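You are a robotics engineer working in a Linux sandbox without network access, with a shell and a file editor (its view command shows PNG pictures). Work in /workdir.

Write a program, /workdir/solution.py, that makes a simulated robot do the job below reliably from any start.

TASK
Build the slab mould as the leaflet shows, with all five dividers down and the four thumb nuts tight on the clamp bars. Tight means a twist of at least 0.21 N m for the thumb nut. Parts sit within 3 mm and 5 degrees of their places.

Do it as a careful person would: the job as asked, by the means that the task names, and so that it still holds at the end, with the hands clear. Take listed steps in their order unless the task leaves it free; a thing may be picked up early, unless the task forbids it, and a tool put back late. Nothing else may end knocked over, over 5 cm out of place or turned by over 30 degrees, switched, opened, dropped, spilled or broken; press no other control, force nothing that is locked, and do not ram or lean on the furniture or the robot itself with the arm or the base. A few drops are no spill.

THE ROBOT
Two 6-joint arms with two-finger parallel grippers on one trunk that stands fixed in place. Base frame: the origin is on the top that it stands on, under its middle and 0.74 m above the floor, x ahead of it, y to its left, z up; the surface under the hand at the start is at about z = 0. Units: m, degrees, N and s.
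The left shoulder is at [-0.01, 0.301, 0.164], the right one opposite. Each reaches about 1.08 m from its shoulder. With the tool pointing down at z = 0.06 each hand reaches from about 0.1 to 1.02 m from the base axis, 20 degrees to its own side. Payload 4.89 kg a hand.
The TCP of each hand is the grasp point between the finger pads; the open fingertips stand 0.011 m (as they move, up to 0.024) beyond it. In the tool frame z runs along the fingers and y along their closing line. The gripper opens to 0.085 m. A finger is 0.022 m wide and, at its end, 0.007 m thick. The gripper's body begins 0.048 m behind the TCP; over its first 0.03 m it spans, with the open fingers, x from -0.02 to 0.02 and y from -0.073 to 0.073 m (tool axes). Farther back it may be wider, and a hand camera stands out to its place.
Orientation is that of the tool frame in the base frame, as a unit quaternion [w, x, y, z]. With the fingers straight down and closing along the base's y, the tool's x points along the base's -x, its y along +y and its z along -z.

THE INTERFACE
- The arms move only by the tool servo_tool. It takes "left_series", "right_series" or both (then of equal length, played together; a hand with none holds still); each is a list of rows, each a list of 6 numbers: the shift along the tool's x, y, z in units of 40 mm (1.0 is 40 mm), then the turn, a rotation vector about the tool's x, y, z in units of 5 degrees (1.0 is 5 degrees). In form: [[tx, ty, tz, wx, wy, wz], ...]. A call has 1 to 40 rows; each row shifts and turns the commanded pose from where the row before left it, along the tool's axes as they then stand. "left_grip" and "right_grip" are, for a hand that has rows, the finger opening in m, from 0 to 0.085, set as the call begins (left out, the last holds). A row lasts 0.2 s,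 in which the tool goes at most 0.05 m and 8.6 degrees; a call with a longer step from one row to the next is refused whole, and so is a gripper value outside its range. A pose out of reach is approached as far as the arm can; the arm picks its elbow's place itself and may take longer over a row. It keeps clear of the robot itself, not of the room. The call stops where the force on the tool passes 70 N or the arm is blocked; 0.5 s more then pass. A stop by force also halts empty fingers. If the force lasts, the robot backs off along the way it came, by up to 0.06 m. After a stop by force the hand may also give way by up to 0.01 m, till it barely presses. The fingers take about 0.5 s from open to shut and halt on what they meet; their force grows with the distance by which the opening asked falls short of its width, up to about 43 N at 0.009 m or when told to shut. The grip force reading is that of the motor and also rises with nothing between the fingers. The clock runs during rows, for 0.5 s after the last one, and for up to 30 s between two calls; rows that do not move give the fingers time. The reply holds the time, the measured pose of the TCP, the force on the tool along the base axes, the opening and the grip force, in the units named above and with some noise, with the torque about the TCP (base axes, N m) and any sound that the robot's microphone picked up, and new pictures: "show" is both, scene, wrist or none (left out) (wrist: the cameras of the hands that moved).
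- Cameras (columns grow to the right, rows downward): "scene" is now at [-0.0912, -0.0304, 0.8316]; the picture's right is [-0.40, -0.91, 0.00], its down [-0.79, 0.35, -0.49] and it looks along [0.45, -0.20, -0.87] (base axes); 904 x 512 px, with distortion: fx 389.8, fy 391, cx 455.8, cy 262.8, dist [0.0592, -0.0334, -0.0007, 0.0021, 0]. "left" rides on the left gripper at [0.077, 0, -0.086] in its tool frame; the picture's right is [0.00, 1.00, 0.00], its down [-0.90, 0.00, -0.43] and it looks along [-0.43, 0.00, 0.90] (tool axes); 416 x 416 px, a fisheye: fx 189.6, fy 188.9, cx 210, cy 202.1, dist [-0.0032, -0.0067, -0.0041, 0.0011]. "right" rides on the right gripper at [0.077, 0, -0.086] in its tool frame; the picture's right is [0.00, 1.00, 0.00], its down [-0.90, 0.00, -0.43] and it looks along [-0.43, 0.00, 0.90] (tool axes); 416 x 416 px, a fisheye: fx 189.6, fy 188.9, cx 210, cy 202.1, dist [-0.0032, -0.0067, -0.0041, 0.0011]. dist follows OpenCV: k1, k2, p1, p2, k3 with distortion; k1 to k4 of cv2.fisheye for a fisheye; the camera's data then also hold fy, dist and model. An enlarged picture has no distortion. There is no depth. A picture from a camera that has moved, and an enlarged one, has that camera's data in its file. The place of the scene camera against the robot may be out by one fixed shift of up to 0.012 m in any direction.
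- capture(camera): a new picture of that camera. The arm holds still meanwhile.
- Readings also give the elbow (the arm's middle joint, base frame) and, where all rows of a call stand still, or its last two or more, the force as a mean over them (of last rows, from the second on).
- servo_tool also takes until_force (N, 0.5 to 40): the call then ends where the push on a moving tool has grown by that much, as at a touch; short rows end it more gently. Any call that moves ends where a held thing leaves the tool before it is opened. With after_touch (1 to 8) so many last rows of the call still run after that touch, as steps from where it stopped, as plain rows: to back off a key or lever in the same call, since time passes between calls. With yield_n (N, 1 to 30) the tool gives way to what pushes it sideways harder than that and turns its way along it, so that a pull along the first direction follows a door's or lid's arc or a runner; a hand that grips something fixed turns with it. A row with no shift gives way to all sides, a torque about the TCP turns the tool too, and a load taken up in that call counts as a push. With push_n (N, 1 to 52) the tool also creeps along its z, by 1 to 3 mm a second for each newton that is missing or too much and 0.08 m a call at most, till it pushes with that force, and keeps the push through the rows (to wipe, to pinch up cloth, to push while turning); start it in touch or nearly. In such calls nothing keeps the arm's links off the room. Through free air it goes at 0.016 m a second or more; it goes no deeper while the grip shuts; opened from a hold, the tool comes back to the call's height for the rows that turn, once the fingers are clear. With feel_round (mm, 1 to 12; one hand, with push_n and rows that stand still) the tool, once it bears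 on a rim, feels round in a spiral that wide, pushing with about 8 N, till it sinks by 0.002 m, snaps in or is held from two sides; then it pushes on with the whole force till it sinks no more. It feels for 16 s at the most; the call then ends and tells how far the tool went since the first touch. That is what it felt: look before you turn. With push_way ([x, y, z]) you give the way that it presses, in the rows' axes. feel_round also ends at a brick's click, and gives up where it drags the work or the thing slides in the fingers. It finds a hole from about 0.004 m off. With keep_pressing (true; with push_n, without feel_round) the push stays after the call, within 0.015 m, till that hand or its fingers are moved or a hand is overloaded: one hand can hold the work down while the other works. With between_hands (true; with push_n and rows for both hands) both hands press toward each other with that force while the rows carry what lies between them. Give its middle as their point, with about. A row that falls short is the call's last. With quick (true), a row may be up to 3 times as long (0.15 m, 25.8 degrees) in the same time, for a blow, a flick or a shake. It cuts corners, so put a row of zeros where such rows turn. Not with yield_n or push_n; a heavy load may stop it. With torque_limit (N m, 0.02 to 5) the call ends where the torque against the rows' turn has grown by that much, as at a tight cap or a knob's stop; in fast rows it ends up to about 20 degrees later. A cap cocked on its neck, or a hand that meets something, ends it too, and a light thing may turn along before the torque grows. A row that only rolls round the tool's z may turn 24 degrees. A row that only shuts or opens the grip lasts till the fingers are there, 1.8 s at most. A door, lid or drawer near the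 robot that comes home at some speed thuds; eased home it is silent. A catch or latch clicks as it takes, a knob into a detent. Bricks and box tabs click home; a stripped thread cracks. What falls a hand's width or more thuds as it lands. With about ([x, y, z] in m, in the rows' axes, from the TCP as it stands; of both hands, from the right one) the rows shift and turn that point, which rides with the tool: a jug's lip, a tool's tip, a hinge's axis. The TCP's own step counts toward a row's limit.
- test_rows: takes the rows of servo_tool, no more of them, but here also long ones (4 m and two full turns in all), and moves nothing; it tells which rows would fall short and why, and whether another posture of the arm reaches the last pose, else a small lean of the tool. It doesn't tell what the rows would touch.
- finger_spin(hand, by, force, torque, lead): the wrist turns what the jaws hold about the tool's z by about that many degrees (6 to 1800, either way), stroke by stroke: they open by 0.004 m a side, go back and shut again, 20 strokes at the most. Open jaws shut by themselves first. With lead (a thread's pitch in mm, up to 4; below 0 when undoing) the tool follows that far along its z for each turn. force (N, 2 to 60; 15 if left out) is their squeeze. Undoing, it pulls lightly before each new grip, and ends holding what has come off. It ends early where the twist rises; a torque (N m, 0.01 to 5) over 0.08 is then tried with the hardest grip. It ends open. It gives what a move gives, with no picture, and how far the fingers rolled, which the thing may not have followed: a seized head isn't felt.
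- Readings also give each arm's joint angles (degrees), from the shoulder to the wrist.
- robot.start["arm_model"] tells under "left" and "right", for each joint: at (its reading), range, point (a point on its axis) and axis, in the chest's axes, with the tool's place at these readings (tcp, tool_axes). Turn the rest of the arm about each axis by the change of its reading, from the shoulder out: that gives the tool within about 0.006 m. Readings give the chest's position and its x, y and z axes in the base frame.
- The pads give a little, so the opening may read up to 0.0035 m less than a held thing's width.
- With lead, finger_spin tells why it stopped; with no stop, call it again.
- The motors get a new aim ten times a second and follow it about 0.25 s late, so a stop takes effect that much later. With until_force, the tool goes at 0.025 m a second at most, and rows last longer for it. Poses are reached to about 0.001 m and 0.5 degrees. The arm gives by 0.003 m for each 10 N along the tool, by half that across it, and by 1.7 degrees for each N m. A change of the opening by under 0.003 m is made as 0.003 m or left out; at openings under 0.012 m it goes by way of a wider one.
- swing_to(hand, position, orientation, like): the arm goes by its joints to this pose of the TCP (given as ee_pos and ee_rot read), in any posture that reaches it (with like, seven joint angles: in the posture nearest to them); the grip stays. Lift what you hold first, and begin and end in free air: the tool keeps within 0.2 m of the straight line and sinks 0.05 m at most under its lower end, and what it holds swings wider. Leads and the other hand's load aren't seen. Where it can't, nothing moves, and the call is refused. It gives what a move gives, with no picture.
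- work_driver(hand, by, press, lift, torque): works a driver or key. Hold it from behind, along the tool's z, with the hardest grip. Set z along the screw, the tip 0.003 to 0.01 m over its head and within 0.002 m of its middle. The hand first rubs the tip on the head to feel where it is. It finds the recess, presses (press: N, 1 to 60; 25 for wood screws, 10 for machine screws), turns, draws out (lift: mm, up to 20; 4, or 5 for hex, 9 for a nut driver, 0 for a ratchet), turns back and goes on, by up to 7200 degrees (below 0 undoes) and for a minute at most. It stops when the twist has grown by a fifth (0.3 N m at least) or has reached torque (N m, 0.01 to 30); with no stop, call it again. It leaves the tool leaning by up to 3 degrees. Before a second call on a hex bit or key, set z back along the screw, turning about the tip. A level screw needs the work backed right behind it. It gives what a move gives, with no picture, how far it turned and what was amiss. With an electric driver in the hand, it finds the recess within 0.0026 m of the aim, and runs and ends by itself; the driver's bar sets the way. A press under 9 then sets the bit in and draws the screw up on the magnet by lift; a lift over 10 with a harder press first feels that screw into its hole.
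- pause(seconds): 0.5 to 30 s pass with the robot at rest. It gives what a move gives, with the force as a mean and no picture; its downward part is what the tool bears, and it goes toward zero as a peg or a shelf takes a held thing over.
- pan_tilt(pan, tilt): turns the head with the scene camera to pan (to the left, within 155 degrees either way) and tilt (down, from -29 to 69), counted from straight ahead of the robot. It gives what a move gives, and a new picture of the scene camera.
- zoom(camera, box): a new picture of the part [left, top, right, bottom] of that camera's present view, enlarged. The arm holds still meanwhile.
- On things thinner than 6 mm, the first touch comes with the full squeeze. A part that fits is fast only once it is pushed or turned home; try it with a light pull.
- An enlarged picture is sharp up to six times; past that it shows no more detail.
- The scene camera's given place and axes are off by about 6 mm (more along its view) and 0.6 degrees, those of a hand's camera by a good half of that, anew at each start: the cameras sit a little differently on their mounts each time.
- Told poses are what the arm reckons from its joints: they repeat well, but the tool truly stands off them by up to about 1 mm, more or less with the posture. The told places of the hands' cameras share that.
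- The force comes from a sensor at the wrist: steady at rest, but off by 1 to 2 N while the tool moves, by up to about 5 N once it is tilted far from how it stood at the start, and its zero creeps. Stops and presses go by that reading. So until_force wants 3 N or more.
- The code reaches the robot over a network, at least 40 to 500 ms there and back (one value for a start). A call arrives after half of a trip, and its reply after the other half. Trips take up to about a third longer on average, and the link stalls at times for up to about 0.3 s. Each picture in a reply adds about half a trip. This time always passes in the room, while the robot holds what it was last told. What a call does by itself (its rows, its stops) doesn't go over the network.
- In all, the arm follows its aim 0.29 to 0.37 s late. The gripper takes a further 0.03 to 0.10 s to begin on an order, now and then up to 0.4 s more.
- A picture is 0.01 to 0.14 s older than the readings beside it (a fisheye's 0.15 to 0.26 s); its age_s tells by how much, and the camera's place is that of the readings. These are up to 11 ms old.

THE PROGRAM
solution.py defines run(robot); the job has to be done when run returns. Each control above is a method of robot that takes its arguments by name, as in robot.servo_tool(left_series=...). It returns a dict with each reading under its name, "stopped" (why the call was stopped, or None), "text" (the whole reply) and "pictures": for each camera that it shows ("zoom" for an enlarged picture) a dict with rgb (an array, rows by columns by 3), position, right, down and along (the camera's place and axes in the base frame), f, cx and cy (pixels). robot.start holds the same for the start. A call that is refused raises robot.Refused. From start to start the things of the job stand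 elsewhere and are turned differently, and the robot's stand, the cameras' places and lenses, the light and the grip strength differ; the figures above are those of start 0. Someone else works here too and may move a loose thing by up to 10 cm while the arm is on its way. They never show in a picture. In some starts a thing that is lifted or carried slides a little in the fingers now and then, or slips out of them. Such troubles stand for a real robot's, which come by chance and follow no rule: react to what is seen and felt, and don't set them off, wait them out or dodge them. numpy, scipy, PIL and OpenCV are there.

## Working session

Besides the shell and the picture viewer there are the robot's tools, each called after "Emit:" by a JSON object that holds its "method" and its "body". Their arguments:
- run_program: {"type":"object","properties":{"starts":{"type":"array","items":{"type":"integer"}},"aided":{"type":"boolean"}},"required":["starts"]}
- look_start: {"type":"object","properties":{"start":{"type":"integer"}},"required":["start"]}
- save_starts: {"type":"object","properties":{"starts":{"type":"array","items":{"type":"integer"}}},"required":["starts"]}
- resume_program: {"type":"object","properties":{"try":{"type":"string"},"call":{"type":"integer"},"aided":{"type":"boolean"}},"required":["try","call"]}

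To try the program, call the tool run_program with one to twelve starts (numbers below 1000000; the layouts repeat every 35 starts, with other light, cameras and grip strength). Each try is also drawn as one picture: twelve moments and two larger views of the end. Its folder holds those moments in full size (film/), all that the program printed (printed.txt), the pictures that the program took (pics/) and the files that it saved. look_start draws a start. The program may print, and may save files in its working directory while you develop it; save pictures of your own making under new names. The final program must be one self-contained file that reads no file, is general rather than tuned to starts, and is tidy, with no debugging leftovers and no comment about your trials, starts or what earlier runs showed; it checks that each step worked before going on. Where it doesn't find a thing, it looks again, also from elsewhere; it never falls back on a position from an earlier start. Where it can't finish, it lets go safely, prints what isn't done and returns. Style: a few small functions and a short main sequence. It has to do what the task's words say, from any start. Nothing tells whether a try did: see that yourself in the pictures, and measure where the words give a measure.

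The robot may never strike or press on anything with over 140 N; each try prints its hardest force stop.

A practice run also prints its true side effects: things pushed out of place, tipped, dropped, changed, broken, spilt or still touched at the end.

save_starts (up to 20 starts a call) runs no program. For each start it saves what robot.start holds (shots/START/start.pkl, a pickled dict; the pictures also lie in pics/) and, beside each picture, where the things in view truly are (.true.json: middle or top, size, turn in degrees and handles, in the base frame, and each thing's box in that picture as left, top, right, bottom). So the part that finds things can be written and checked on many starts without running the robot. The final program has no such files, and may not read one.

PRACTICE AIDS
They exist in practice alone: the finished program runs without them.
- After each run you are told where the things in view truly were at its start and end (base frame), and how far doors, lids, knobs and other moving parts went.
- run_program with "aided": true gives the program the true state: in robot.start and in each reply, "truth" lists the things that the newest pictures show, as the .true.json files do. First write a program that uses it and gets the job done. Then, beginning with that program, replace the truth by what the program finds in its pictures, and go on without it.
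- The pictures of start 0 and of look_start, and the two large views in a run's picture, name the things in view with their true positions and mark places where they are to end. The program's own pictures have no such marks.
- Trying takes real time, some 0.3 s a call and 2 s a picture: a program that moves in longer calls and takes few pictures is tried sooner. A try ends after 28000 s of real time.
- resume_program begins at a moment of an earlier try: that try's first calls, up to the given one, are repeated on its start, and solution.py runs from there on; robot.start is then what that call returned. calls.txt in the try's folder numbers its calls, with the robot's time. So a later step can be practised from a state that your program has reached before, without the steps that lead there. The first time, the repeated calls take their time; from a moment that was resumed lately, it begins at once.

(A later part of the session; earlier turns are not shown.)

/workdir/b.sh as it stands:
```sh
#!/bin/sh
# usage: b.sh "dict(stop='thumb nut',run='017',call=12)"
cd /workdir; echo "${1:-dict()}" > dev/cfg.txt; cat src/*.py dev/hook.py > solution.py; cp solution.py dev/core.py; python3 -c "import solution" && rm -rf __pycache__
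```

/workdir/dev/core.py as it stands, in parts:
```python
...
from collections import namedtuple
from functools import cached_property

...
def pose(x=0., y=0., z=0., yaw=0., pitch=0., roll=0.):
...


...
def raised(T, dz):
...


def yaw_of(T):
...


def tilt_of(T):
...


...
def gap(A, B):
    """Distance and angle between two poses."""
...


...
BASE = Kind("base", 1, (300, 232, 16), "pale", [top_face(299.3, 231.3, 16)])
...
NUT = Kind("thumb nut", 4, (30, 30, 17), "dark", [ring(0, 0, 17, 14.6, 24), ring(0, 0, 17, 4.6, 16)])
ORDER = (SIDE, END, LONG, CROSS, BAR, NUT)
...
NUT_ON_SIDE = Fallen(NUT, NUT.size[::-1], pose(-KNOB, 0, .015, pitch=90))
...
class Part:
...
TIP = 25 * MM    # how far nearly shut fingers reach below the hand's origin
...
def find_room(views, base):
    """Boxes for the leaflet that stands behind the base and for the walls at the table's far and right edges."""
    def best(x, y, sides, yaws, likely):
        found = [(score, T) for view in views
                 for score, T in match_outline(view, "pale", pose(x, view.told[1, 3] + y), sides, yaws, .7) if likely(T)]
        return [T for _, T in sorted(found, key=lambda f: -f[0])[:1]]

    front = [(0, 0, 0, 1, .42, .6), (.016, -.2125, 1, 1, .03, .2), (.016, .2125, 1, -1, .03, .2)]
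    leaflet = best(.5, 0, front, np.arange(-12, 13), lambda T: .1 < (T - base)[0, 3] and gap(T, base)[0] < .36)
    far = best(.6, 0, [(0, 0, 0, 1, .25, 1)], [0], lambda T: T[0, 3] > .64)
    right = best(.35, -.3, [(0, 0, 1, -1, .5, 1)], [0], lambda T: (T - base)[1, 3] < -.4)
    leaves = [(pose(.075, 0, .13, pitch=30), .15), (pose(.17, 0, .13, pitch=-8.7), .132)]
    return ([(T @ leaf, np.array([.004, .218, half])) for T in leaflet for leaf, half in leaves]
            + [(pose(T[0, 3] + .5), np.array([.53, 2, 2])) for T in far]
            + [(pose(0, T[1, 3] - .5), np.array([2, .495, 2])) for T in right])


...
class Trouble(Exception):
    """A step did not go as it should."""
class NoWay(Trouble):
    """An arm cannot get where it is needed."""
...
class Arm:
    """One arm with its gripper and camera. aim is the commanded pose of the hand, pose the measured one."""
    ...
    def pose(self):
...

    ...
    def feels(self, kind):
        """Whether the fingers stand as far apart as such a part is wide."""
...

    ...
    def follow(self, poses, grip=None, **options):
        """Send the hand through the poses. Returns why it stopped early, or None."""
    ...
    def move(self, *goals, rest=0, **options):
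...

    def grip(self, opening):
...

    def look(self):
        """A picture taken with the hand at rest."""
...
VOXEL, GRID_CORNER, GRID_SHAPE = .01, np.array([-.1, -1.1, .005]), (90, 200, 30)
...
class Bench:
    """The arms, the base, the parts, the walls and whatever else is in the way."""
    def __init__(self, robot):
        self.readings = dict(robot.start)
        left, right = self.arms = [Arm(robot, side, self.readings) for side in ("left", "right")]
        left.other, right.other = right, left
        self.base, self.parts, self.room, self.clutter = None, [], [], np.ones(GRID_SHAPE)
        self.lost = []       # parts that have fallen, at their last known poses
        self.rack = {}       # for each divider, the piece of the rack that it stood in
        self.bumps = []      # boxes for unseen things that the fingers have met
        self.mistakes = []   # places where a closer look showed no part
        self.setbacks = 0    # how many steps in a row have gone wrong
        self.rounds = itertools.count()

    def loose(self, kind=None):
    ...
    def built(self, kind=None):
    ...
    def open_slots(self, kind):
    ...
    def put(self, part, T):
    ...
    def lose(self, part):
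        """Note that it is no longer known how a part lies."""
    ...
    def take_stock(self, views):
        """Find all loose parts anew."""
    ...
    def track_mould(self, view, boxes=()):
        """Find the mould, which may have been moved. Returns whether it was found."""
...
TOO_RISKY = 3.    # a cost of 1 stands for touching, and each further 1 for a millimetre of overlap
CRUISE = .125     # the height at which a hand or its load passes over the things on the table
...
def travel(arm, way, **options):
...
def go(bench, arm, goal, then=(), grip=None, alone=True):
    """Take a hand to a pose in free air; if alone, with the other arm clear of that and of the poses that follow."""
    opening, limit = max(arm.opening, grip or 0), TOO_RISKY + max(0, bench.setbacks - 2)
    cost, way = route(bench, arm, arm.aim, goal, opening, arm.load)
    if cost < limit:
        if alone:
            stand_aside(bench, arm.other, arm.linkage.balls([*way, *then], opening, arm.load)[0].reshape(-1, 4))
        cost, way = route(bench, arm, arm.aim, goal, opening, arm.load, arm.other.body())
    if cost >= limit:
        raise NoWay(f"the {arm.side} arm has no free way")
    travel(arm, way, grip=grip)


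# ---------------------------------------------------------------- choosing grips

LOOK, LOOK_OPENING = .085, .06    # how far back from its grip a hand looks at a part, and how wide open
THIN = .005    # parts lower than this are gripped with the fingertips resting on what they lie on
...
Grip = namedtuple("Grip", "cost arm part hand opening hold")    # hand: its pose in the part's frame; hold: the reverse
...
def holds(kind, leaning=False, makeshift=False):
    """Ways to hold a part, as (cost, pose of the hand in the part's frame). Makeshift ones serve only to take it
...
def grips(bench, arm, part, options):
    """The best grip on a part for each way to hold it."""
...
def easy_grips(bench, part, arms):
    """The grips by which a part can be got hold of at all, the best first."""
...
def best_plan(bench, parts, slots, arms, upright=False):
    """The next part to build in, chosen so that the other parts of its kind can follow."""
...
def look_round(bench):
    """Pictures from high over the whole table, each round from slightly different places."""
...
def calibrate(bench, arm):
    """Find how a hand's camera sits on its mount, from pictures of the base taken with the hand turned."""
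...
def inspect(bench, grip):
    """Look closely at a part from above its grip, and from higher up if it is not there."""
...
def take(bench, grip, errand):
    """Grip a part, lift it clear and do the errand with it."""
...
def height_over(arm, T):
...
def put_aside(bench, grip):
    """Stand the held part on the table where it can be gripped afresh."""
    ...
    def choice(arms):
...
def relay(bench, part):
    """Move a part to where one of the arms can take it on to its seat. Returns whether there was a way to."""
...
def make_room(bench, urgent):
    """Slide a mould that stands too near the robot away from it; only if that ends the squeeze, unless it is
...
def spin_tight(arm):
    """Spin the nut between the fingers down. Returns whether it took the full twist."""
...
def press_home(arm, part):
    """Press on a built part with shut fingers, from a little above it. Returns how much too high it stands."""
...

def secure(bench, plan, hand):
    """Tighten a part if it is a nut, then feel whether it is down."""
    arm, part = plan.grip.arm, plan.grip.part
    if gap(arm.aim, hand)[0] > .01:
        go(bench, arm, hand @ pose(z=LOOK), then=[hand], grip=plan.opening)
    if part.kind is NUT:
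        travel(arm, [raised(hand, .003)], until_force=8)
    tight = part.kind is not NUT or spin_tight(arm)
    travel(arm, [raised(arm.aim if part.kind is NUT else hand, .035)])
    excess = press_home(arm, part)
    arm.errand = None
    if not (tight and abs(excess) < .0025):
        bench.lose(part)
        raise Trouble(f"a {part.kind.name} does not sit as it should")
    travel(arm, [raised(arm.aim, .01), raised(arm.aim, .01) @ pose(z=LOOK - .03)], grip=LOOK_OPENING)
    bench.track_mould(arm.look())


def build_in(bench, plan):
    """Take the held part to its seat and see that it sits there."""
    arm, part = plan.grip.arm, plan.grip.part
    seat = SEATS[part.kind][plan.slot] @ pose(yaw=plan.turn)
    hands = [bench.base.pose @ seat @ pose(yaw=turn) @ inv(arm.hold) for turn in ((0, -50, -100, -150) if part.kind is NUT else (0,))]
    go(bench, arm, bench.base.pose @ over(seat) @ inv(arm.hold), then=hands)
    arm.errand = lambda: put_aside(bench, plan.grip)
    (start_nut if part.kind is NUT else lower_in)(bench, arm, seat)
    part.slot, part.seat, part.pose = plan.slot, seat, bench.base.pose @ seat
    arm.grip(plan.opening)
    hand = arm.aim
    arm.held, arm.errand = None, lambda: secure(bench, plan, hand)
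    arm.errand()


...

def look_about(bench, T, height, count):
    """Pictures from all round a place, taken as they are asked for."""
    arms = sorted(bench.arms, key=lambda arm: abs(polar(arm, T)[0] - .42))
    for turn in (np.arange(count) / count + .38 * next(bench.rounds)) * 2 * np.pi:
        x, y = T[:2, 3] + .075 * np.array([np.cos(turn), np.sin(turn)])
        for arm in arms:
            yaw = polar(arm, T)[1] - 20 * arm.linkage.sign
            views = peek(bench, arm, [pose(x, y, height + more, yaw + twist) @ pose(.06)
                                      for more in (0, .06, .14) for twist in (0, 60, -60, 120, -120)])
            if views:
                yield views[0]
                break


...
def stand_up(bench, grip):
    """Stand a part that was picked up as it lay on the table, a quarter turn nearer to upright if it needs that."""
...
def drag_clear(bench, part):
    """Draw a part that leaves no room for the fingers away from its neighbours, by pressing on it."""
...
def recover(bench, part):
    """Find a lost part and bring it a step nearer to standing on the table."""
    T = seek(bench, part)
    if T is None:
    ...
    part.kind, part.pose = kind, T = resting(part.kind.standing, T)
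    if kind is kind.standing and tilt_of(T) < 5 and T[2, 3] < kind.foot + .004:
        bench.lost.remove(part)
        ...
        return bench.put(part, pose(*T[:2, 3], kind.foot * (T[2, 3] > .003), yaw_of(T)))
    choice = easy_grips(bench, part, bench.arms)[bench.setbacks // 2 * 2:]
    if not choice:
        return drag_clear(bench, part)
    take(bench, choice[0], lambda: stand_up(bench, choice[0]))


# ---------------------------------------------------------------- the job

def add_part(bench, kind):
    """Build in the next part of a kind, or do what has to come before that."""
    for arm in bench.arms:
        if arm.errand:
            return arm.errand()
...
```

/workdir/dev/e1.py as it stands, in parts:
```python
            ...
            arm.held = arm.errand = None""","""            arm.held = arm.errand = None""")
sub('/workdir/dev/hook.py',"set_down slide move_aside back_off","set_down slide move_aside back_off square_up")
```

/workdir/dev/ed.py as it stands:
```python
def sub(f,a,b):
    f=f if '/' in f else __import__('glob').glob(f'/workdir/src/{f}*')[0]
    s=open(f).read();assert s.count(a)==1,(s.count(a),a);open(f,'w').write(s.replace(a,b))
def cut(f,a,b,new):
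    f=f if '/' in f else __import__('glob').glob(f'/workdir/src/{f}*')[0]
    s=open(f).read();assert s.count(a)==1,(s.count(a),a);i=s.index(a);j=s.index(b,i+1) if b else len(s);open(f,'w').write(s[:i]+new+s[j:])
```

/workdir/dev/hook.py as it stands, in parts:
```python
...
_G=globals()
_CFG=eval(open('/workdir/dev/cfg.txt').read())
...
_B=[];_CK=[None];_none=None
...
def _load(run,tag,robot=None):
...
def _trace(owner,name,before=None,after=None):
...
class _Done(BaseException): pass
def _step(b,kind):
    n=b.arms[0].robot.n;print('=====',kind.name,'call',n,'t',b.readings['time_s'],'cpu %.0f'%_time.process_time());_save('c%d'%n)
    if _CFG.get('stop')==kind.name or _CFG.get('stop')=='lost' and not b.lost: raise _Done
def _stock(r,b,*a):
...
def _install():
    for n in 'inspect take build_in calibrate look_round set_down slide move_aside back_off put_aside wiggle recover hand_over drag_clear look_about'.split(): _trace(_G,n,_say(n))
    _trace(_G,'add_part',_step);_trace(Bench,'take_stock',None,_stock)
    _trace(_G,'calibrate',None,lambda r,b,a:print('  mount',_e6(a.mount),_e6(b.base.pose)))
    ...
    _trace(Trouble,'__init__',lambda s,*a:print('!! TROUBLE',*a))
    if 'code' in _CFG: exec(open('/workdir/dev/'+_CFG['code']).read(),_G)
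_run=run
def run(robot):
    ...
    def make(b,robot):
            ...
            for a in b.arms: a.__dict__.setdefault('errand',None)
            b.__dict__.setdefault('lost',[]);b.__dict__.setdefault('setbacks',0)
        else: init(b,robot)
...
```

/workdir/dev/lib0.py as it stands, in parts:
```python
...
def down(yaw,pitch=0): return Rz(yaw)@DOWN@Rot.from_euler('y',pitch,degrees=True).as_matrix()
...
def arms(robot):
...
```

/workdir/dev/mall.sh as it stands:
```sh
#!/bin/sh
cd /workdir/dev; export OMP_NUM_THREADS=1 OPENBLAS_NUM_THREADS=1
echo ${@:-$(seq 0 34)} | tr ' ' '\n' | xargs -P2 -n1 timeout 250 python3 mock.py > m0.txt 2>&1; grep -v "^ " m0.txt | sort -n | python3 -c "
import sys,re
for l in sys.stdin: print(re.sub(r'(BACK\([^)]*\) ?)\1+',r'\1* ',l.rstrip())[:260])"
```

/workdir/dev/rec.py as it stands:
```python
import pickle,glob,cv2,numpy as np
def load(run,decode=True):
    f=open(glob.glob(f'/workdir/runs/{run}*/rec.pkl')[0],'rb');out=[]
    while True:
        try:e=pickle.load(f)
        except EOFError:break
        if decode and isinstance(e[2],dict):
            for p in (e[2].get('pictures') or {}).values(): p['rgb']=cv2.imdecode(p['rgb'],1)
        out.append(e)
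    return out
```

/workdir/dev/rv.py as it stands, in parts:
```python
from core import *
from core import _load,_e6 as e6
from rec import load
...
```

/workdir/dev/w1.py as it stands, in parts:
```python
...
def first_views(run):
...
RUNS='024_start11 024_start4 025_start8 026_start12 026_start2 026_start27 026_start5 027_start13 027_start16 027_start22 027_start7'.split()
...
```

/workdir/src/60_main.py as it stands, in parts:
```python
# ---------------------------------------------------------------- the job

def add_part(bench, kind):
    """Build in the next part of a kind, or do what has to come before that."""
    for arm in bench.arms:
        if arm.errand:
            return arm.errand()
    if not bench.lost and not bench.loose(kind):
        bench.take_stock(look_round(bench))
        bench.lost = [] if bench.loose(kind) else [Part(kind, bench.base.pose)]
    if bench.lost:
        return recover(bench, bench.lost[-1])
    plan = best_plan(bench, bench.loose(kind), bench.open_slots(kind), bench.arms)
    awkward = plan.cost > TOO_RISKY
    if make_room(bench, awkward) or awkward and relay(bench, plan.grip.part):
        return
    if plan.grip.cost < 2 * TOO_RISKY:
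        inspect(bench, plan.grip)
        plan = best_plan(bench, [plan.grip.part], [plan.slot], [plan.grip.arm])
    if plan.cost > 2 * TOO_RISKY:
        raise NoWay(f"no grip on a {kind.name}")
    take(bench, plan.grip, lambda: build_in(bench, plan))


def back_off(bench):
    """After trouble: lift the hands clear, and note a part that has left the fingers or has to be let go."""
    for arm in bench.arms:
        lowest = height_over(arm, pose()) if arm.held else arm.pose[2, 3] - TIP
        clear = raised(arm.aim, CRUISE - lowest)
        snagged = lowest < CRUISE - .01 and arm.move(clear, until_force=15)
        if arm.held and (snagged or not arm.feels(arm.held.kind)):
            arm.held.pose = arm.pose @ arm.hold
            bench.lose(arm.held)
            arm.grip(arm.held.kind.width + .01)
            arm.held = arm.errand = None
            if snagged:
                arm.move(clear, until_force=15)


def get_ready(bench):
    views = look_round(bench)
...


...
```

View /workdir/dev/m.jpg

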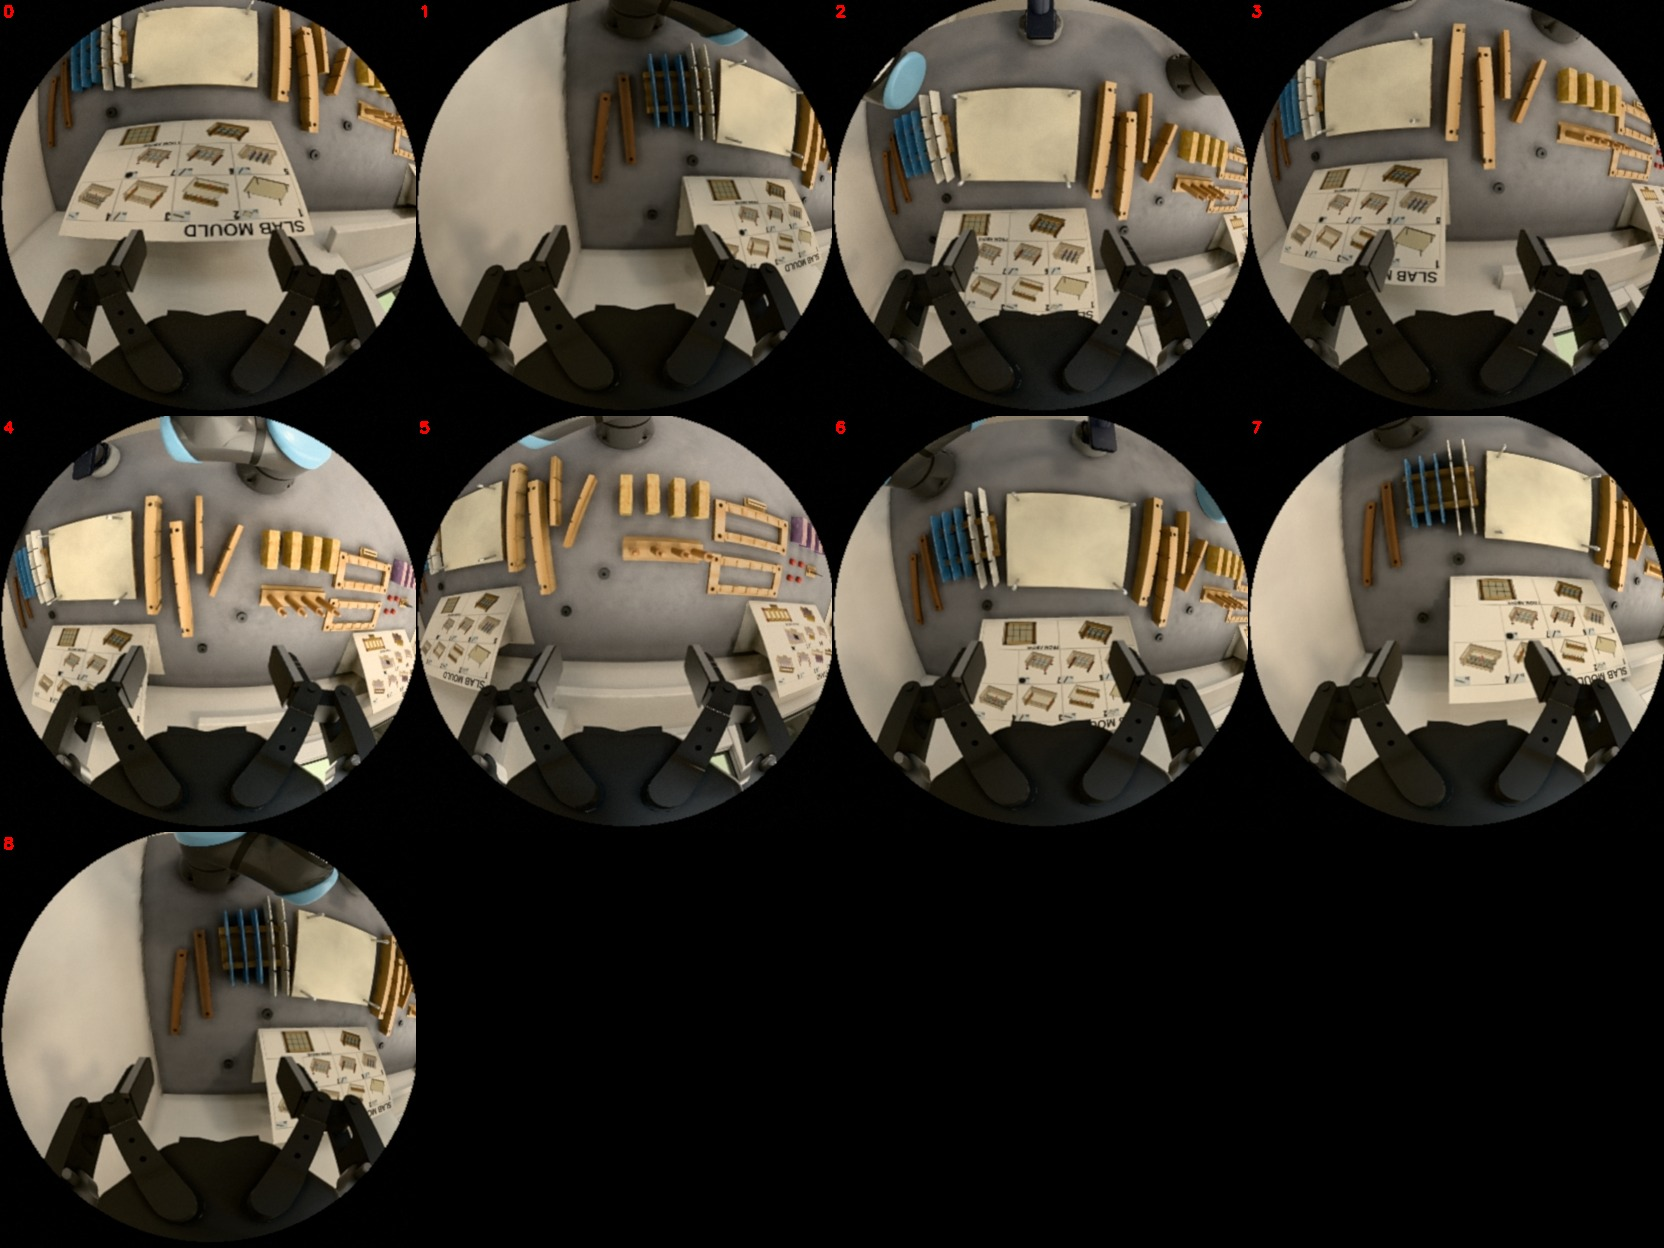

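```bash
cd /workdir/dev && python3 - <<'E'
from ed import *
sub('25','''        return [T for _, T in sorted(found, key=lambda f: -f[0])[:1]]
''','''        votes = [own + sum(score for score, S in found if abs(S - T)[sides[0][2], 3] < .01) for own, T in found]
        return [found[np.argmax(votes)][1]] if found else []
''')
sub('25','''lambda T: T[0, 3] > .64)
''','''lambda T: .64 < T[0, 3] < .9) or [T @ pose(.21) for T in leaflet]
''')
E
cd ..; ./b.sh; cd dev; cat > w2.py <<'E'
from w1 import *
for run in RUNS:
    V=first_views(run);b=_load(run,[l.split()[4] for l in open(f'/workdir/runs/{run}/o.txt') if l.startswith('=====')][0].join(['c','']))
    print(run,*[e6(T) for T,_ in find_room(V,b.base.pose)][::1])
b=_load('032_start13','v428');b.clutter=_load('027_start13','c31').clutter
p=Part(NUT_ON_SIDE,pose(.52,-.464,-.001,-175));b.lost=[p]
for a in b.arms:
    for g in grips(b,a,p,holds(p.kind)): print(a.side,'%.1f'%g.cost,e6(p.pose@g.hand))
print(b.clutter[tuple(np.round((p.pose[:3,3]+[0,0,.01]-GRID_CORNER)/VOXEL).astype(int))],len(b.bumps))
for q in b.parts: print(q.kind.name,e6(q.pose))
E
sed -i 's/^from core import _load,_e6 as e6/from core import _load,_e6 as e6;load_ck=_load/' rv.py; sed -i 's/_load(/load_ck(/g' w2.py; python3 w2.py
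```

```text
024_start11 [599.6 -64.6 130.0 | -2.0 30.0 0.0] [694.5 -67.9 130.0 | -2.0 -8.7 0.0] [1248.0 0.0 0.0 | 0.0 0.0 0.0] [0.0 -1090.8 0.0 | 0.0 0.0 0.0]
024_start4 [598.3 -405.9 130.0 | 2.0 30.0 -0.0] [693.3 -402.6 130.0 | 2.0 -8.7 0.0] [1246.0 0.0 0.0 | 0.0 0.0 0.0] [0.0 -1434.9 0.0 | 0.0 0.0 0.0]
025_start8 [592.6 -505.8 130.0 | -3.0 30.0 0.0] [687.4 -510.8 130.0 | -3.0 -8.7 0.0] [1250.0 0.0 0.0 | 0.0 0.0 0.0] [0.0 -1484.2 0.0 | 0.0 0.0 0.0]
026_start12 [585.4 -61.0 130.0 | -1.0 30.0 -0.0] [680.3 -62.6 130.0 | -1.0 -8.7 0.0] [1242.0 0.0 0.0 | 0.0 0.0 0.0] [0.0 -1094.4 0.0 | 0.0 0.0 0.0]
026_start2 [589.0 -50.0 130.0 | 0.0 30.0 0.0] [684.0 -50.0 130.0 | 0.0 -8.7 0.0] [1240.0 0.0 0.0 | 0.0 0.0 0.0] [0.0 -1091.5 0.0 | 0.0 0.0 0.0]
026_start27 [589.0 -352.6 130.0 | 0.0 30.0 0.0] [684.0 -352.6 130.0 | 0.0 -8.7 0.0] [1236.0 0.0 0.0 | 0.0 0.0 0.0] [0.0 -1395.6 0.0 | 0.0 0.0 0.0]
026_start5 [542.1 -336.0 130.0 | 1.0 30.0 0.0] [637.1 -334.4 130.0 | 1.0 -8.7 -0.0] [1190.0 0.0 0.0 | 0.0 0.0 0.0] [0.0 -1341.3 0.0 | 0.0 0.0 0.0]
027_start13 [558.5 -85.7 130.0 | 1.0 30.0 0.0] [653.5 -84.0 130.0 | 1.0 -8.7 -0.0] [1234.0 0.0 0.0 | 0.0 0.0 0.0] [0.0 -1081.5 0.0 | 0.0 0.0 0.0]
027_start16 [593.7 -401.8 130.0 | 2.0 30.0 -0.0] [688.6 -398.5 130.0 | 2.0 -8.7 0.0] [1236.0 0.0 0.0 | 0.0 0.0 0.0] [0.0 -1390.1 0.0 | 0.0 0.0 0.0]
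027_start22 [595.9 -31.7 130.0 | -2.0 30.0 0.0] [690.9 -35.0 130.0 | -2.0 -8.7 0.0] [1236.0 0.0 0.0 | 0.0 0.0 0.0] [0.0 -1092.0 0.0 | 0.0 0.0 0.0]
027_start7 [589.0 -109.4 130.0 | 0.0 30.0 0.0] [684.0 -109.4 130.0 | 0.0 -8.7 0.0] [1238.0 0.0 0.0 | 0.0 0.0 0.0] [0.0 -1197.2 0.0 | 0.0 0.0 0.0]
left 92.0 [506.6 -465.2 27.4 | -175.0 45.0 0.0]
left 91.9 [506.6 -465.2 27.4 | 5.0 -45.0 0.0]
left 309.4 [520.0 -464.0 33.0 | -175.0 0.0 0.0]
left 309.3 [520.0 -464.0 33.0 | 5.0 0.0 0.0]
left 187.5 [514.2 -464.5 32.1 | -175.0 18.0 0.0]
left 187.4 [514.2 -464.5 32.1 | 5.0 -18.0 0.0]
left 449.9 [525.8 -463.5 32.1 | -175.0 -18.0 0.0]
left 449.8 [525.8 -463.5 32.1 | 5.0 18.0 -0.0]
left 601.1 [531.1 -463.0 29.4 | -175.0 -36.0 0.0]
left 600.9 [531.1 -463.0 29.4 | 5.0 36.0 -0.0]
right 160.0 [506.6 -465.2 27.4 | -175.0 45.0 0.0]
right 159.8 [506.6 -465.2 27.4 | 5.0 -45.0 0.0]
right 13.2 [520.0 -464.0 33.0 | -175.0 0.0 0.0]
right 12.9 [520.0 -464.0 33.0 | 5.0 0.0 0.0]
right 7.8 [514.2 -464.5 32.1 | -175.0 18.0 0.0]
right 7.5 [514.2 -464.5 32.1 | 5.0 -18.0 0.0]
right 16.9 [525.8 -463.5 32.1 | -175.0 -18.0 0.0]
right 16.6 [525.8 -463.5 32.1 | 5.0 18.0 -0.0]
right 19.8 [531.1 -463.0 29.4 | -175.0 -36.0 0.0]
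right 19.5 [531.1 -463.0 29.4 | 5.0 36.0 -0.0]
0.8868483523128404 0
side board [291.0 147.7 0.0 | -3.3 0.0 0.0]
side board [355.4 217.7 0.0 | -176.7 0.0 0.0]
long divider [271.1 -279.8 6.0 | 7.6 0.0 0.0]
long divider [264.2 -245.1 6.0 | 8.2 0.0 0.0]
cross divider [273.7 -379.4 6.0 | 7.3 0.0 0.0]
cross divider [278.3 -345.6 6.0 | 7.4 0.0 0.0]
cross divider [274.4 -313.0 6.0 | 7.6 0.0 0.0]
clamp bar [396.6 -506.0 0.0 | -8.0 0.0 0.0]
clamp bar [350.0 -440.5 0.0 | 5.4 0.0 0.0]
end board [244.5 260.4 0.0 | 0.2 0.0 0.0]
end board [304.3 318.7 0.0 | 159.2 0.0 0.0]
thumb nut [459.5 370.5 0.0 | -0.0 0.0 0.0]
thumb nut [559.3 262.8 0.0 | -0.0 0.0 0.0]
```

```bash
cd /workdir && grep -B2 "STOP the held thing left" runs/*/o.txt | grep "#" | cut -c1-200; grep "=====" runs/026_start2/o.txt runs/026_start27/o.txt | cut -c1-80
```

```text
runs/024_start12/o.txt-   # 151 t299 R 1 grip=0.0 [305.2 325.6 52.9 | 178.6 -0.2 -0.2] F -0.13 0.07 0.67 M -0.01 0.05 -0.01 w12.0  
runs/024_start12/o.txt-   # 152 t300 R 1 LOOK [305.2 325.6 52.9 | 178.6 -0.2 -0.2] F -0.16 0.05 0.72 M -0.02 -0.01 -0.01 w12.0  
runs/024_start12/o.txt:   # 153 t302 R 3  [305.4 325.3 137.8 | 178.6 -0.2 -0.2] F -0.6 -0.6 -0.3 M 0.07 -0.07 -0.01 w0.0 STOP the held thing left the tool 
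runs/024_start2/o.txt-   # 37 t95 L 1 grip=0.0 [334.7 144.7 53.3 | 0.5 -0.1 -0.0] F -0.08 -0.05 1.1 M 0.1 0.27 -0.09 w26.0  
runs/024_start2/o.txt-   # 38 t96 L 1 LOOK [334.7 144.7 53.2 | 0.5 -0.1 -0.0] F -0.09 -0.28 1.34 M 0.02 -0.11 -0.02 w26.0  
runs/024_start2/o.txt:   # 39 t98 L 3  [334.6 144.7 137.7 | 0.5 -0.2 -0.1] F -0.1 -0.5 -0.5 M 0.07 -0.02 -0.03 w0.0 STOP the held thing left the tool 
runs/024_start2/o.txt-   # 131 t287 R 1 grip=0.0 [233.3 337.0 52.4 | -168.7 -0.2 -0.0] F 0.21 -0.43 -0.04 M 0.07 0.03 0.03 w12.0  
runs/024_start2/o.txt-   # 132 t288 R 1 LOOK [233.3 337.0 52.4 | -168.7 -0.2 -0.0] F 0.28 -0.55 -0.15 M 0.05 0.04 0.02 w12.0  
runs/024_start2/o.txt:   # 133 t290 R 3  [233.2 337.1 137.0 | -168.7 -0.1 -0.0] F 0.5 -0.5 -0.5 M 0.06 0.06 0.0 w0.0 STOP the held thing left the tool 
runs/024_start2/o.txt-   # 163 t368 R 1 grip=0.0 [231.7 336.5 54.4 | -168.5 0.1 -0.1] F 0.11 0.03 0.12 M 0.01 0.01 0.01 w12.0  
runs/024_start2/o.txt-   # 164 t370 R 1 LOOK [231.7 336.5 54.4 | -168.5 0.1 -0.1] F 0.08 0.01 0.09 M -0.05 0.04 0.01 w12.0  
runs/024_start2/o.txt:   # 165 t371 R 3  [231.6 336.3 139.1 | -168.5 0.1 -0.1] F 0.1 0.3 -0.5 M -0.05 0.02 -0.01 w0.0 STOP the held thing left the tool 
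runs/024_start2/o.txt-   # 347 t746 R 1 grip=0.0 [323.4 -352.8 54.4 | 3.7 -0.1 -0.2] F 0.07 -0.12 0.31 M -0.02 0.03 0.0 w2.9  
runs/024_start2/o.txt-   # 348 t748 R 1 LOOK [323.4 -352.9 54.4 | 3.7 -0.1 -0.2] F 0.12 -0.17 0.18 M 0.02 0.0 0.0 w2.9  
runs/024_start2/o.txt:   # 349 t749 R 3  [323.3 -352.7 138.6 | 3.6 -0.2 -0.2] F -0.3 0.1 -0.7 M -0.02 -0.04 -0.01 w0.0 STOP the held thing left the tool 
runs/026_start12/o.txt-   # 94 t204 L 2  [424.4 210.4 379.1 | -9.9 0.2 -0.1] F -0.1 -0.6 -0.7 M 0.07 -0.03 0.0 w60.0  
runs/026_start12/o.txt:   # 95 t205 R 26  [256.1 79.0 180.7 | 158.6 -0.3 -0.4] F -0.3 -0.3 1.0 M 0.02 -0.02 -0.01 w0.0 STOP the held thing left the tool EXTRA {'heard': 'thud'}
runs/026_start5/o.txt-   # 520 t1046 R 1 LOOK [549.1 -680.6 28.6 | -45.0 0.0 0.1] F -0.97 -1.03 0.6 M 0.19 -0.14 0.0 w30.0  
runs/026_start5/o.txt:   # 521 t1051 R 2 until_force=12 [549.1 -680.6 113.7 | -45.0 0.0 0.1] F -0.6 0.6 0.1 M -0.08 -0.09 -0.01 w0.0 STOP the held thing left the tool 
runs/027_start16/o.txt-   # 266 t458 R 1 grip=0.0 [276.4 -645.6 52.9 | -7.6 -0.2 -0.1] F -0.05 0.57 -0.11 M -0.06 -0.08 0.01 w2.8  
runs/027_start16/o.txt-   # 267 t459 R 1 LOOK [276.4 -645.6 52.9 | -7.6 -0.2 -0.1] F 0.0 0.66 -0.2 M -0.13 -0.06 0.0 w2.8  
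runs/027_start16/o.txt:   # 268 t462 R 2 until_force=12 [276.4 -645.5 105.0 | -7.6 0.1 -0.0] F -0.1 1.0 -0.4 M -0.13 -0.03 0.0 w0.0 STOP the held thing left the tool 
runs/029_start16/o.txt-   # 285 t516 R 1 grip=0.0 [400.3 -399.4 47.2 | -29.7 -0.2 0.1] F -0.27 0.44 -0.05 M -0.07 0.0 0.01 w2.8  
runs/029_start16/o.txt-   # 286 t516 R 1 LOOK [400.3 -399.4 47.2 | -29.7 -0.2 0.1] F -0.17 0.57 -0.24 M -0.06 0.02 0.01 w2.8  
runs/029_start16/o.txt:   # 287 t519 R 2 until_force=12 [400.3 -399.2 100.2 | -29.7 -0.4 -0.0] F -0.2 0.3 -1.0 M -0.05 -0.05 -0.01 w0.0 STOP the held thing left the tool 
runs/026_start2/o.txt:===== side board call 31 t 66.3 cpu 23
runs/026_start2/o.txt:===== side board call 55 t 130.5 cpu 24
runs/026_start2/o.txt:===== end board call 79 t 178.3 cpu 26
runs/026_start2/o.txt:===== end board call 107 t 235.2 cpu 26
runs/026_start2/o.txt:===== long divider call 131 t 285.4 cpu 27
runs/026_start2/o.txt:===== long divider call 165 t 336.3 cpu 29
runs/026_start2/o.txt:===== long divider call 210 t 424.1 cpu 30
runs/026_start2/o.txt:===== cross divider call 245 t 481.6 cpu 31
runs/026_start2/o.txt:===== cross divider call 284 t 544.1 cpu 32
runs/026_start2/o.txt:===== cross divider call 320 t 597.5 cpu 33
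runs/026_start2/o.txt:===== clamp bar call 364 t 670.0 cpu 34
runs/026_start2/o.txt:===== clamp bar call 398 t 735.6 cpu 36
runs/026_start2/o.txt:===== thumb nut call 430 t 797.3 cpu 37
runs/026_start2/o.txt:===== thumb nut call 460 t 1012.1 cpu 38
runs/026_start2/o.txt:===== thumb nut call 490 t 1223.5 cpu 39
runs/026_start2/o.txt:===== thumb nut call 518 t 1435.5 cpu 40
runs/026_start27/o.txt:===== side board call 36 t 79.1 cpu 30
runs/026_start27/o.txt:===== side board call 62 t 151.1 cpu 31
runs/026_start27/o.txt:===== side board call 74 t 171.9 cpu 32
runs/026_start27/o.txt:===== end board call 99 t 225.7 cpu 34
runs/026_start27/o.txt:===== end board call 130 t 292.2 cpu 35
runs/026_start27/o.txt:===== long divider call 157 t 341.7 cpu 36
runs/026_start27/o.txt:===== long divider call 193 t 395.5 cpu 37
runs/026_start27/o.txt:===== cross divider call 229 t 450.1 cpu 38
runs/026_start27/o.txt:===== cross divider call 263 t 501.2 cpu 39
runs/026_start27/o.txt:===== cross divider call 302 t 564.0 cpu 40
runs/026_start27/o.txt:===== clamp bar call 336 t 616.5 cpu 41
runs/026_start27/o.txt:===== clamp bar call 360 t 662.2 cpu 42
runs/026_start27/o.txt:===== clamp bar call 366 t 680.8 cpu 44
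runs/026_start27/o.txt:===== clamp bar call 382 t 712.6 cpu 45
runs/026_start27/o.txt:===== thumb nut call 408 t 757.5 cpu 46
runs/026_start27/o.txt:===== thumb nut call 438 t 964.3 cpu 47
runs/026_start27/o.txt:===== thumb nut call 466 t 1170.7 cpu 48
runs/026_start27/o.txt:===== thumb nut call 495 t 1379.8 cpu 48
```

```bash
cd /workdir/dev && python3 - <<'E'
from ed import *
sub('40','''        raise NoWay(f"the {arm.side} arm has no free way")
    travel(arm, way, grip=grip)
''','''        raise NoWay(f"the {arm.side} arm has no free way")
    stop = arm.move(*way, grip=grip)
    if stop and "left the tool" not in stop:
        bench.bumps.append((arm.pose @ pose(z=.12), np.array([.01, .01, .12])))
    if stop:
        raise Trouble(f"the {arm.side} arm was stopped on its way ({stop})")
''')
sub('35','''boxes for unseen things that the fingers have met''','''boxes for unseen things that a hand has met''')
cut('50','def secure(bench','def build_in','''def secure(bench, plan, hand):
    """Tighten a part if it is a nut, then feel whether it is down."""
    arm, part = plan.grip.arm, plan.grip.part
    if gap(arm.aim, hand)[0] > .01:
        go(bench, arm, hand @ pose(z=LOOK), then=[hand], grip=plan.opening)
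    if part.kind is NUT:
        travel(arm, [raised(hand, .003)], until_force=8)
    tight = part.kind is not NUT or spin_tight(arm)
    travel(arm, [raised(arm.aim if part.kind is NUT else hand, .035)])
    excess = press_home(arm, part)
    if not (tight and abs(excess) < .0025):
        if tight or excess < -.0025 or bench.setbacks > 1:
            arm.errand = None
            bench.lose(part)
        raise Trouble(f"a {part.kind.name} does not sit as it should")
    arm.errand = None
    travel(arm, [raised(arm.aim, .01), raised(arm.aim, .01) @ pose(z=LOOK - .03)], grip=LOOK_OPENING)
    bench.track_mould(arm.look())


''')
cut('55','    if kind is kind.standing and tilt_of(T) < 5',None,'''    choice = easy_grips(bench, part, bench.arms)[bench.setbacks // 2 * 2:]
    if not choice:
        drag_clear(bench, part)
    elif kind is kind.standing and tilt_of(T) < 5 and T[2, 3] < kind.foot + .004:
        bench.lost.remove(part)
        bench.parts.append(part)
        bench.put(part, pose(*T[:2, 3], kind.foot * (T[2, 3] > .003), yaw_of(T)))
    else:
        take(bench, choice[0], lambda: stand_up(bench, choice[0]))


''')
open('/workdir/src/60_main.py','w').write('''# ---------------------------------------------------------------- the job

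def get_ready(bench):
    """Find the base and the walls, calibrate both hand cameras and find the parts."""
    views = look_round(bench)
    for arm in bench.arms[::-1]:
        calibrate(bench, arm)
    bench.room = find_room(views, bench.base.pose)
    bench.take_stock(views)
    bench.ready = True


def add_part(bench, kind):
    """Build in the next part of a kind, or first make the room that this needs."""
    plan = best_plan(bench, bench.loose(kind), bench.open_slots(kind), bench.arms)
    part, awkward = plan.grip.part, plan.cost > TOO_RISKY
    if make_room(bench, awkward) or awkward and relay(bench, part):
        return
    if plan.grip.cost < 2 * TOO_RISKY:
        inspect(bench, plan.grip)
        plan = best_plan(bench, [part], [plan.slot], [plan.grip.arm])
    elif not easy_grips(bench, part, bench.arms):
        bench.mistakes.append(part.pose)
        bench.lose(part)
    if plan.cost > 2 * TOO_RISKY:
        raise NoWay(f"no grip on a {kind.name}")
    take(bench, plan.grip, lambda: build_in(bench, plan))


def next_step(bench):
    """What is to be done next, as a function, or None when the mould is built."""
    errands = [arm.errand for arm in bench.arms if arm.errand]
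    kind = next((kind for kind in ORDER if bench.open_slots(kind)), None)
    if errands or not kind:
        return errands[0] if errands else None
    if not bench.ready:
        return lambda: get_ready(bench)
    if bench.lost and (bench.setbacks < 4 or not bench.loose(kind)):
        return lambda: recover(bench, max(bench.lost, key=lambda part: part.kind.standing is kind))
    return lambda: (add_part if bench.loose(kind) else look_again)(bench, kind)


def back_off(bench):
    """After trouble: lift the hands clear, and note a part that has left the fingers or has to be let go."""
    for arm in bench.arms:
        lowest = height_over(arm, pose()) if arm.held else arm.pose[2, 3] - TIP
        clear = raised(arm.aim, CRUISE - lowest)
        snagged = lowest < CRUISE - .01 and arm.move(clear, until_force=15)
        if arm.held and (snagged or not arm.feels(arm.held.kind)):
            arm.held.pose = arm.pose @ arm.hold
            bench.lose(arm.held)
            arm.grip(arm.held.kind.width + .01)
            arm.held = arm.errand = None
            if snagged:
                arm.move(clear, until_force=15)


def clear_hands(bench):
    """Put down what a hand still holds, and take both hands up and away from the work."""
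    for arm in bench.arms:
        if arm.held:
            with suppress(Trouble):
                put_aside(bench, Grip(0, arm, arm.held, inv(arm.hold), 0, arm.hold))
        if arm.held:
            arm.move(raised(arm.aim, -height_over(arm, pose())), until_force=5)
            arm.grip(arm.opening + .01)
            arm.held = None
            arm.move(arm.aim @ pose(z=LOOK), until_force=15)
        with suppress(Trouble):
            go(bench, arm, raised(arm.aim, max(0, .28 - arm.aim[2, 3])))


def report(bench):
    missing = [f"{len(bench.open_slots(kind))} x {kind.name}" for kind in ORDER if bench.open_slots(kind)]
    if missing:
        print("Not done. Still to be built in:", ", ".join(missing))
    elif any(arm.errand for arm in bench.arms):
        print("Not done. The last thumb nut is not known to be tight.")
    else:
        print("Done. All boards, dividers and bars are down, and the four thumb nuts are tight.")


def run(robot):
    bench = Bench(robot)
    for step in itertools.islice(iter(lambda: next_step(bench), None), MOST_STEPS):
        try:
            step()
            bench.setbacks = 0
        except (Trouble, robot.Refused) as trouble:
            bench.setbacks += 1
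            back_off(bench)
            if bench.setbacks == MOST_SETBACKS:
                print("Giving up:", trouble)
                break
    clear_hands(bench)
    report(bench)
''')
sub('60','''def get_ready(bench):''','''MOST_STEPS, MOST_SETBACKS = 120, 10


def get_ready(bench):''')
sub('55','''def look_about(bench''','''def look_again(bench, kind):
    """Look over the whole table for standing parts. If none of a kind shows, one must have fallen."""
    bench.take_stock(look_round(bench))
    if not bench.loose(kind):
        bench.lost.append(Part(kind, bench.base.pose))


def look_about(bench''')
sub('35','''        self.rounds = itertools.count()
''','''        self.rounds, self.ready = itertools.count(), False
''')
H='/workdir/dev/hook.py'
sub(H,'''def _step(b,kind):
''','''def _step(b):
    kind=next((k for k in ORDER if b.open_slots(k)),BASE)
''')
sub(H,"_trace(_G,'add_part',_step)","_trace(_G,'next_step',_step)")
sub(H,"b.__dict__.setdefault('setbacks',0)","b.__dict__.setdefault('setbacks',0);b.ready=True")
sub(H,"""and not b.lost: raise""","""and not b.lost and not any(a.errand for a in b.arms): raise""")
sub(H,"""    if 'code' in _CFG:""","""    def true(kind,near):
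        T=_B[0].readings.get('truth') or [];T=T['things'] if isinstance(T,dict) else T
        t=min([t for t in T if t['name']==kind.name],key=lambda t:norm(t['centre']-near[:3,3]),default=None)
        return t and '%s yaw %d tilt %d'%(np.round(np.array(t['centre'])*1e3),t['yaw'],t['tilt'])
    _G['_true']=true
    _trace(_G,'resting',None,lambda r,k,T:print('      TRUE',true(k,T)))
    if 'chaos' in _CFG:
        rng=[];lf=lift;mv=Arm.move
        def dice(p):
            if not rng: rng.append(np.random.default_rng([_CFG.get('seed',0),int(abs(_B[0].base.pose[1,3])*1e6)]))
            return rng[0].random()<p
        def fall(a,way):
            print('CHAOS',a.held.kind.name);a.follow(way,grip=a.opening+.004);a.grip(0)
            if not a.feels(a.held.kind): raise Trouble('chaos: left the tool')
        def lift2(a):
            if a.held not in _B[0].lost and a.held.kind.name in _CFG.get('kinds',a.held.kind.name) and dice(_CFG['chaos']):
                end=a.aim@pose(z=LOOK);travel(a,[a.aim@pose(z=rng[0].uniform(.035,.085))],until_force=12);fall(a,[a.aim]);travel(a,[end])
            else: lf(a)
        _G['lift']=lift2
    if 'code' in _CFG:""")
sub('10','''from functools''','''from contextlib import suppress
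from functools''')
E
cd ..; ./b.sh; time dev/mall.sh
```

```text
0 OK  cpu6 rows758 SLIDEl0.2 [0, 0] 15 Done. All boards, dividers and bars are down, and the four thumb nuts are tight.
AttributeError: 'FV' object has no attribute 'from_above'
Traceback (most recent call last):
1 OK  cpu46 rows830 SLIDEr0.2 [0, 60] -30 SETr0.7 nut Done. All boards, dividers and bars are down, and the four thumb nuts are tight.
2 OK  cpu5 rows770 Done. All boards, dividers and bars are down, and the four thumb nuts are tight.
3 OK  cpu11 rows866 TOUCHr0 TOUCHr0 SETr5.2 bar Done. All boards, dividers and bars are down, and the four thumb nuts are tight.
4 OK  cpu19 rows1064 SETr0.1 nut SLIDEr0.1 [45, 100] 0 SETr0.1 nut SLIDEr0.2 [0, 140] 15 SETr0.6 nut Done. All boards, dividers and bars are down, and the four thumb nuts are tight.
5 OK  cpu27 rows899 SETr0.1 nut SLIDEl0.2 [60, 0] 0 SLIDEl0.2 [0, 120] 0 SETr0.8 nut nR2.6 Done. All boards, dividers and bars are down, and the four thumb nuts are tight.
6 OK  cpu31 rows897 SLIDEl0.2 [30, 20] 15 SETr0.6 nut SETl0.8 nut Done. All boards, dividers and bars are down, and the four thumb nuts are tight.
7 OK  cpu9 rows860 SLIDEl0.8 [15, 0] 0 SETr1.9 bar SETr0.8 nut Done. All boards, dividers and bars are down, and the four thumb nuts are tight.
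8 OK  cpu8 rows836 SETr0.1 nut SLIDEr0.3 [45, 0] 0 sL1.6 Done. All boards, dividers and bars are down, and the four thumb nuts are tight.
9 OK  cpu8 rows873 SLIDEl0.3 [-15, 100] 30 SETr3.6 bar Done. All boards, dividers and bars are down, and the four thumb nuts are tight.
10 OK  cpu7 rows822 TOUCHr1 sL2.3 SLIDEr0.3 [15, 40] 0 nR2.6 Done. All boards, dividers and bars are down, and the four thumb nuts are tight.
11 OK  cpu6 rows786 bR2.0 Done. All boards, dividers and bars are down, and the four thumb nuts are tight.
12 OK  cpu8 rows923 SETl0.1 nut SLIDEr0.2 [30, 0] 0 SETr2.3 bar TOUCHr0 Done. All boards, dividers and bars are down, and the four thumb nuts are tight.
13 OK  cpu6 rows788 bR1.8 Done. All boards, dividers and bars are down, and the four thumb nuts are tight.
14 OK  cpu26 rows808 SLIDEr0.2 [15, 20] -15 SETr1.8 bar Done. All boards, dividers and bars are down, and the four thumb nuts are tight.
15 OK  cpu15 rows932 SLIDEr0.1 [15, 20] 15 SETr1.7 bar Done. All boards, dividers and bars are down, and the four thumb nuts are tight.
16 OK  cpu33 rows855 SLIDEr0.1 [0, 160] 0 Done. All boards, dividers and bars are down, and the four thumb nuts are tight.
17 OK  cpu19 rows840 bR1.9 SETr0.8 nut Done. All boards, dividers and bars are down, and the four thumb nuts are tight.
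18 OK  cpu6 rows789 TOUCHr1 TOUCHr0 SLIDEr0.3 [30, 0] 0 bR1.7 Done. All boards, dividers and bars are down, and the four thumb nuts are tight.
19 OK  cpu18 rows793 SETr0.6 nut Done. All boards, dividers and bars are down, and the four thumb nuts are tight.
20 OK  cpu22 rows1061 SLIDEl0.2 [0, 20] 15 SETr0.2 board SLIDEr0.6 [-30, 100] 30 sL2.5 SLIDEl0.2 [0, 80] 15 lR1.9 bR1.7 SETr3.4 bar Done. All boards, dividers and bars are down, and the four thumb nuts are tight.
21 OK  cpu26 rows784 TOUCHr0 TOUCHr1 TOUCHr0 TOUCHr1 SLIDEl0.2 [15, 20] 0 SETr0.9 nut Done. All boards, dividers and bars are down, and the four thumb nuts are tight.
22 OK  cpu48 rows775 bR2.8 SETr0.7 nut Done. All boards, dividers and bars are down, and the four thumb nuts are tight.
23 OK  cpu12 rows853 SLIDEl0.2 [30, 60] 0 SETr5.0 bar Done. All boards, dividers and bars are down, and the four thumb nuts are tight.
24 OK  cpu13 rows771 Done. All boards, dividers and bars are down, and the four thumb nuts are tight.
25 OK  cpu6 rows800 SETr2.0 bar Done. All boards, dividers and bars are down, and the four thumb nuts are tight.
26 OK  cpu41 rows1091 TOUCHr0 SETr0.4 nut SLIDEr0.7 [75, 20] 0 sL1.7 SETr0.1 nut SLIDEr0.3 [0, 280] 0 bR1.7 Done. All boards, dividers and bars are down, and the four thumb nuts are tight.
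27 OK  cpu8 rows846 SLIDEr0.3 [-15, -20] 15 SETr1.8 bar Done. All boards, dividers and bars are down, and the four thumb nuts are tight.
28 OK  cpu17 rows764 SETr1.7 bar Done. All boards, dividers and bars are down, and the four thumb nuts are tight.
29 OK  cpu9 rows846 bR2.4 SETr0.6 nut Done. All boards, dividers and bars are down, and the four thumb nuts are tight.
30 OK  cpu9 rows911 SLIDEr0.2 [15, -20] 0 bR2.6 Done. All boards, dividers and bars are down, and the four thumb nuts are tight.
31 OK  cpu29 rows774 SLIDEr0.2 [15, 40] -30 SETr0.6 nut Done. All boards, dividers and bars are down, and the four thumb nuts are tight.
33 OK  cpu6 rows868 bR1.6 SETr1.9 bar SETr0.7 nut Done. All boards, dividers and bars are down, and the four thumb nuts are tight.
34 OK  cpu45 rows985 TOUCHr1 SLIDEr0.2 [-30, 40] -30 sL2.0 SLIDEl0.2 [15, 40] 0 lR1.9 nR1.9 Done. All boards, dividers and bars are down, and the four thumb nuts are tight.
real	5m49.592s
user	10m43.681s
sys	0m16.566s
```

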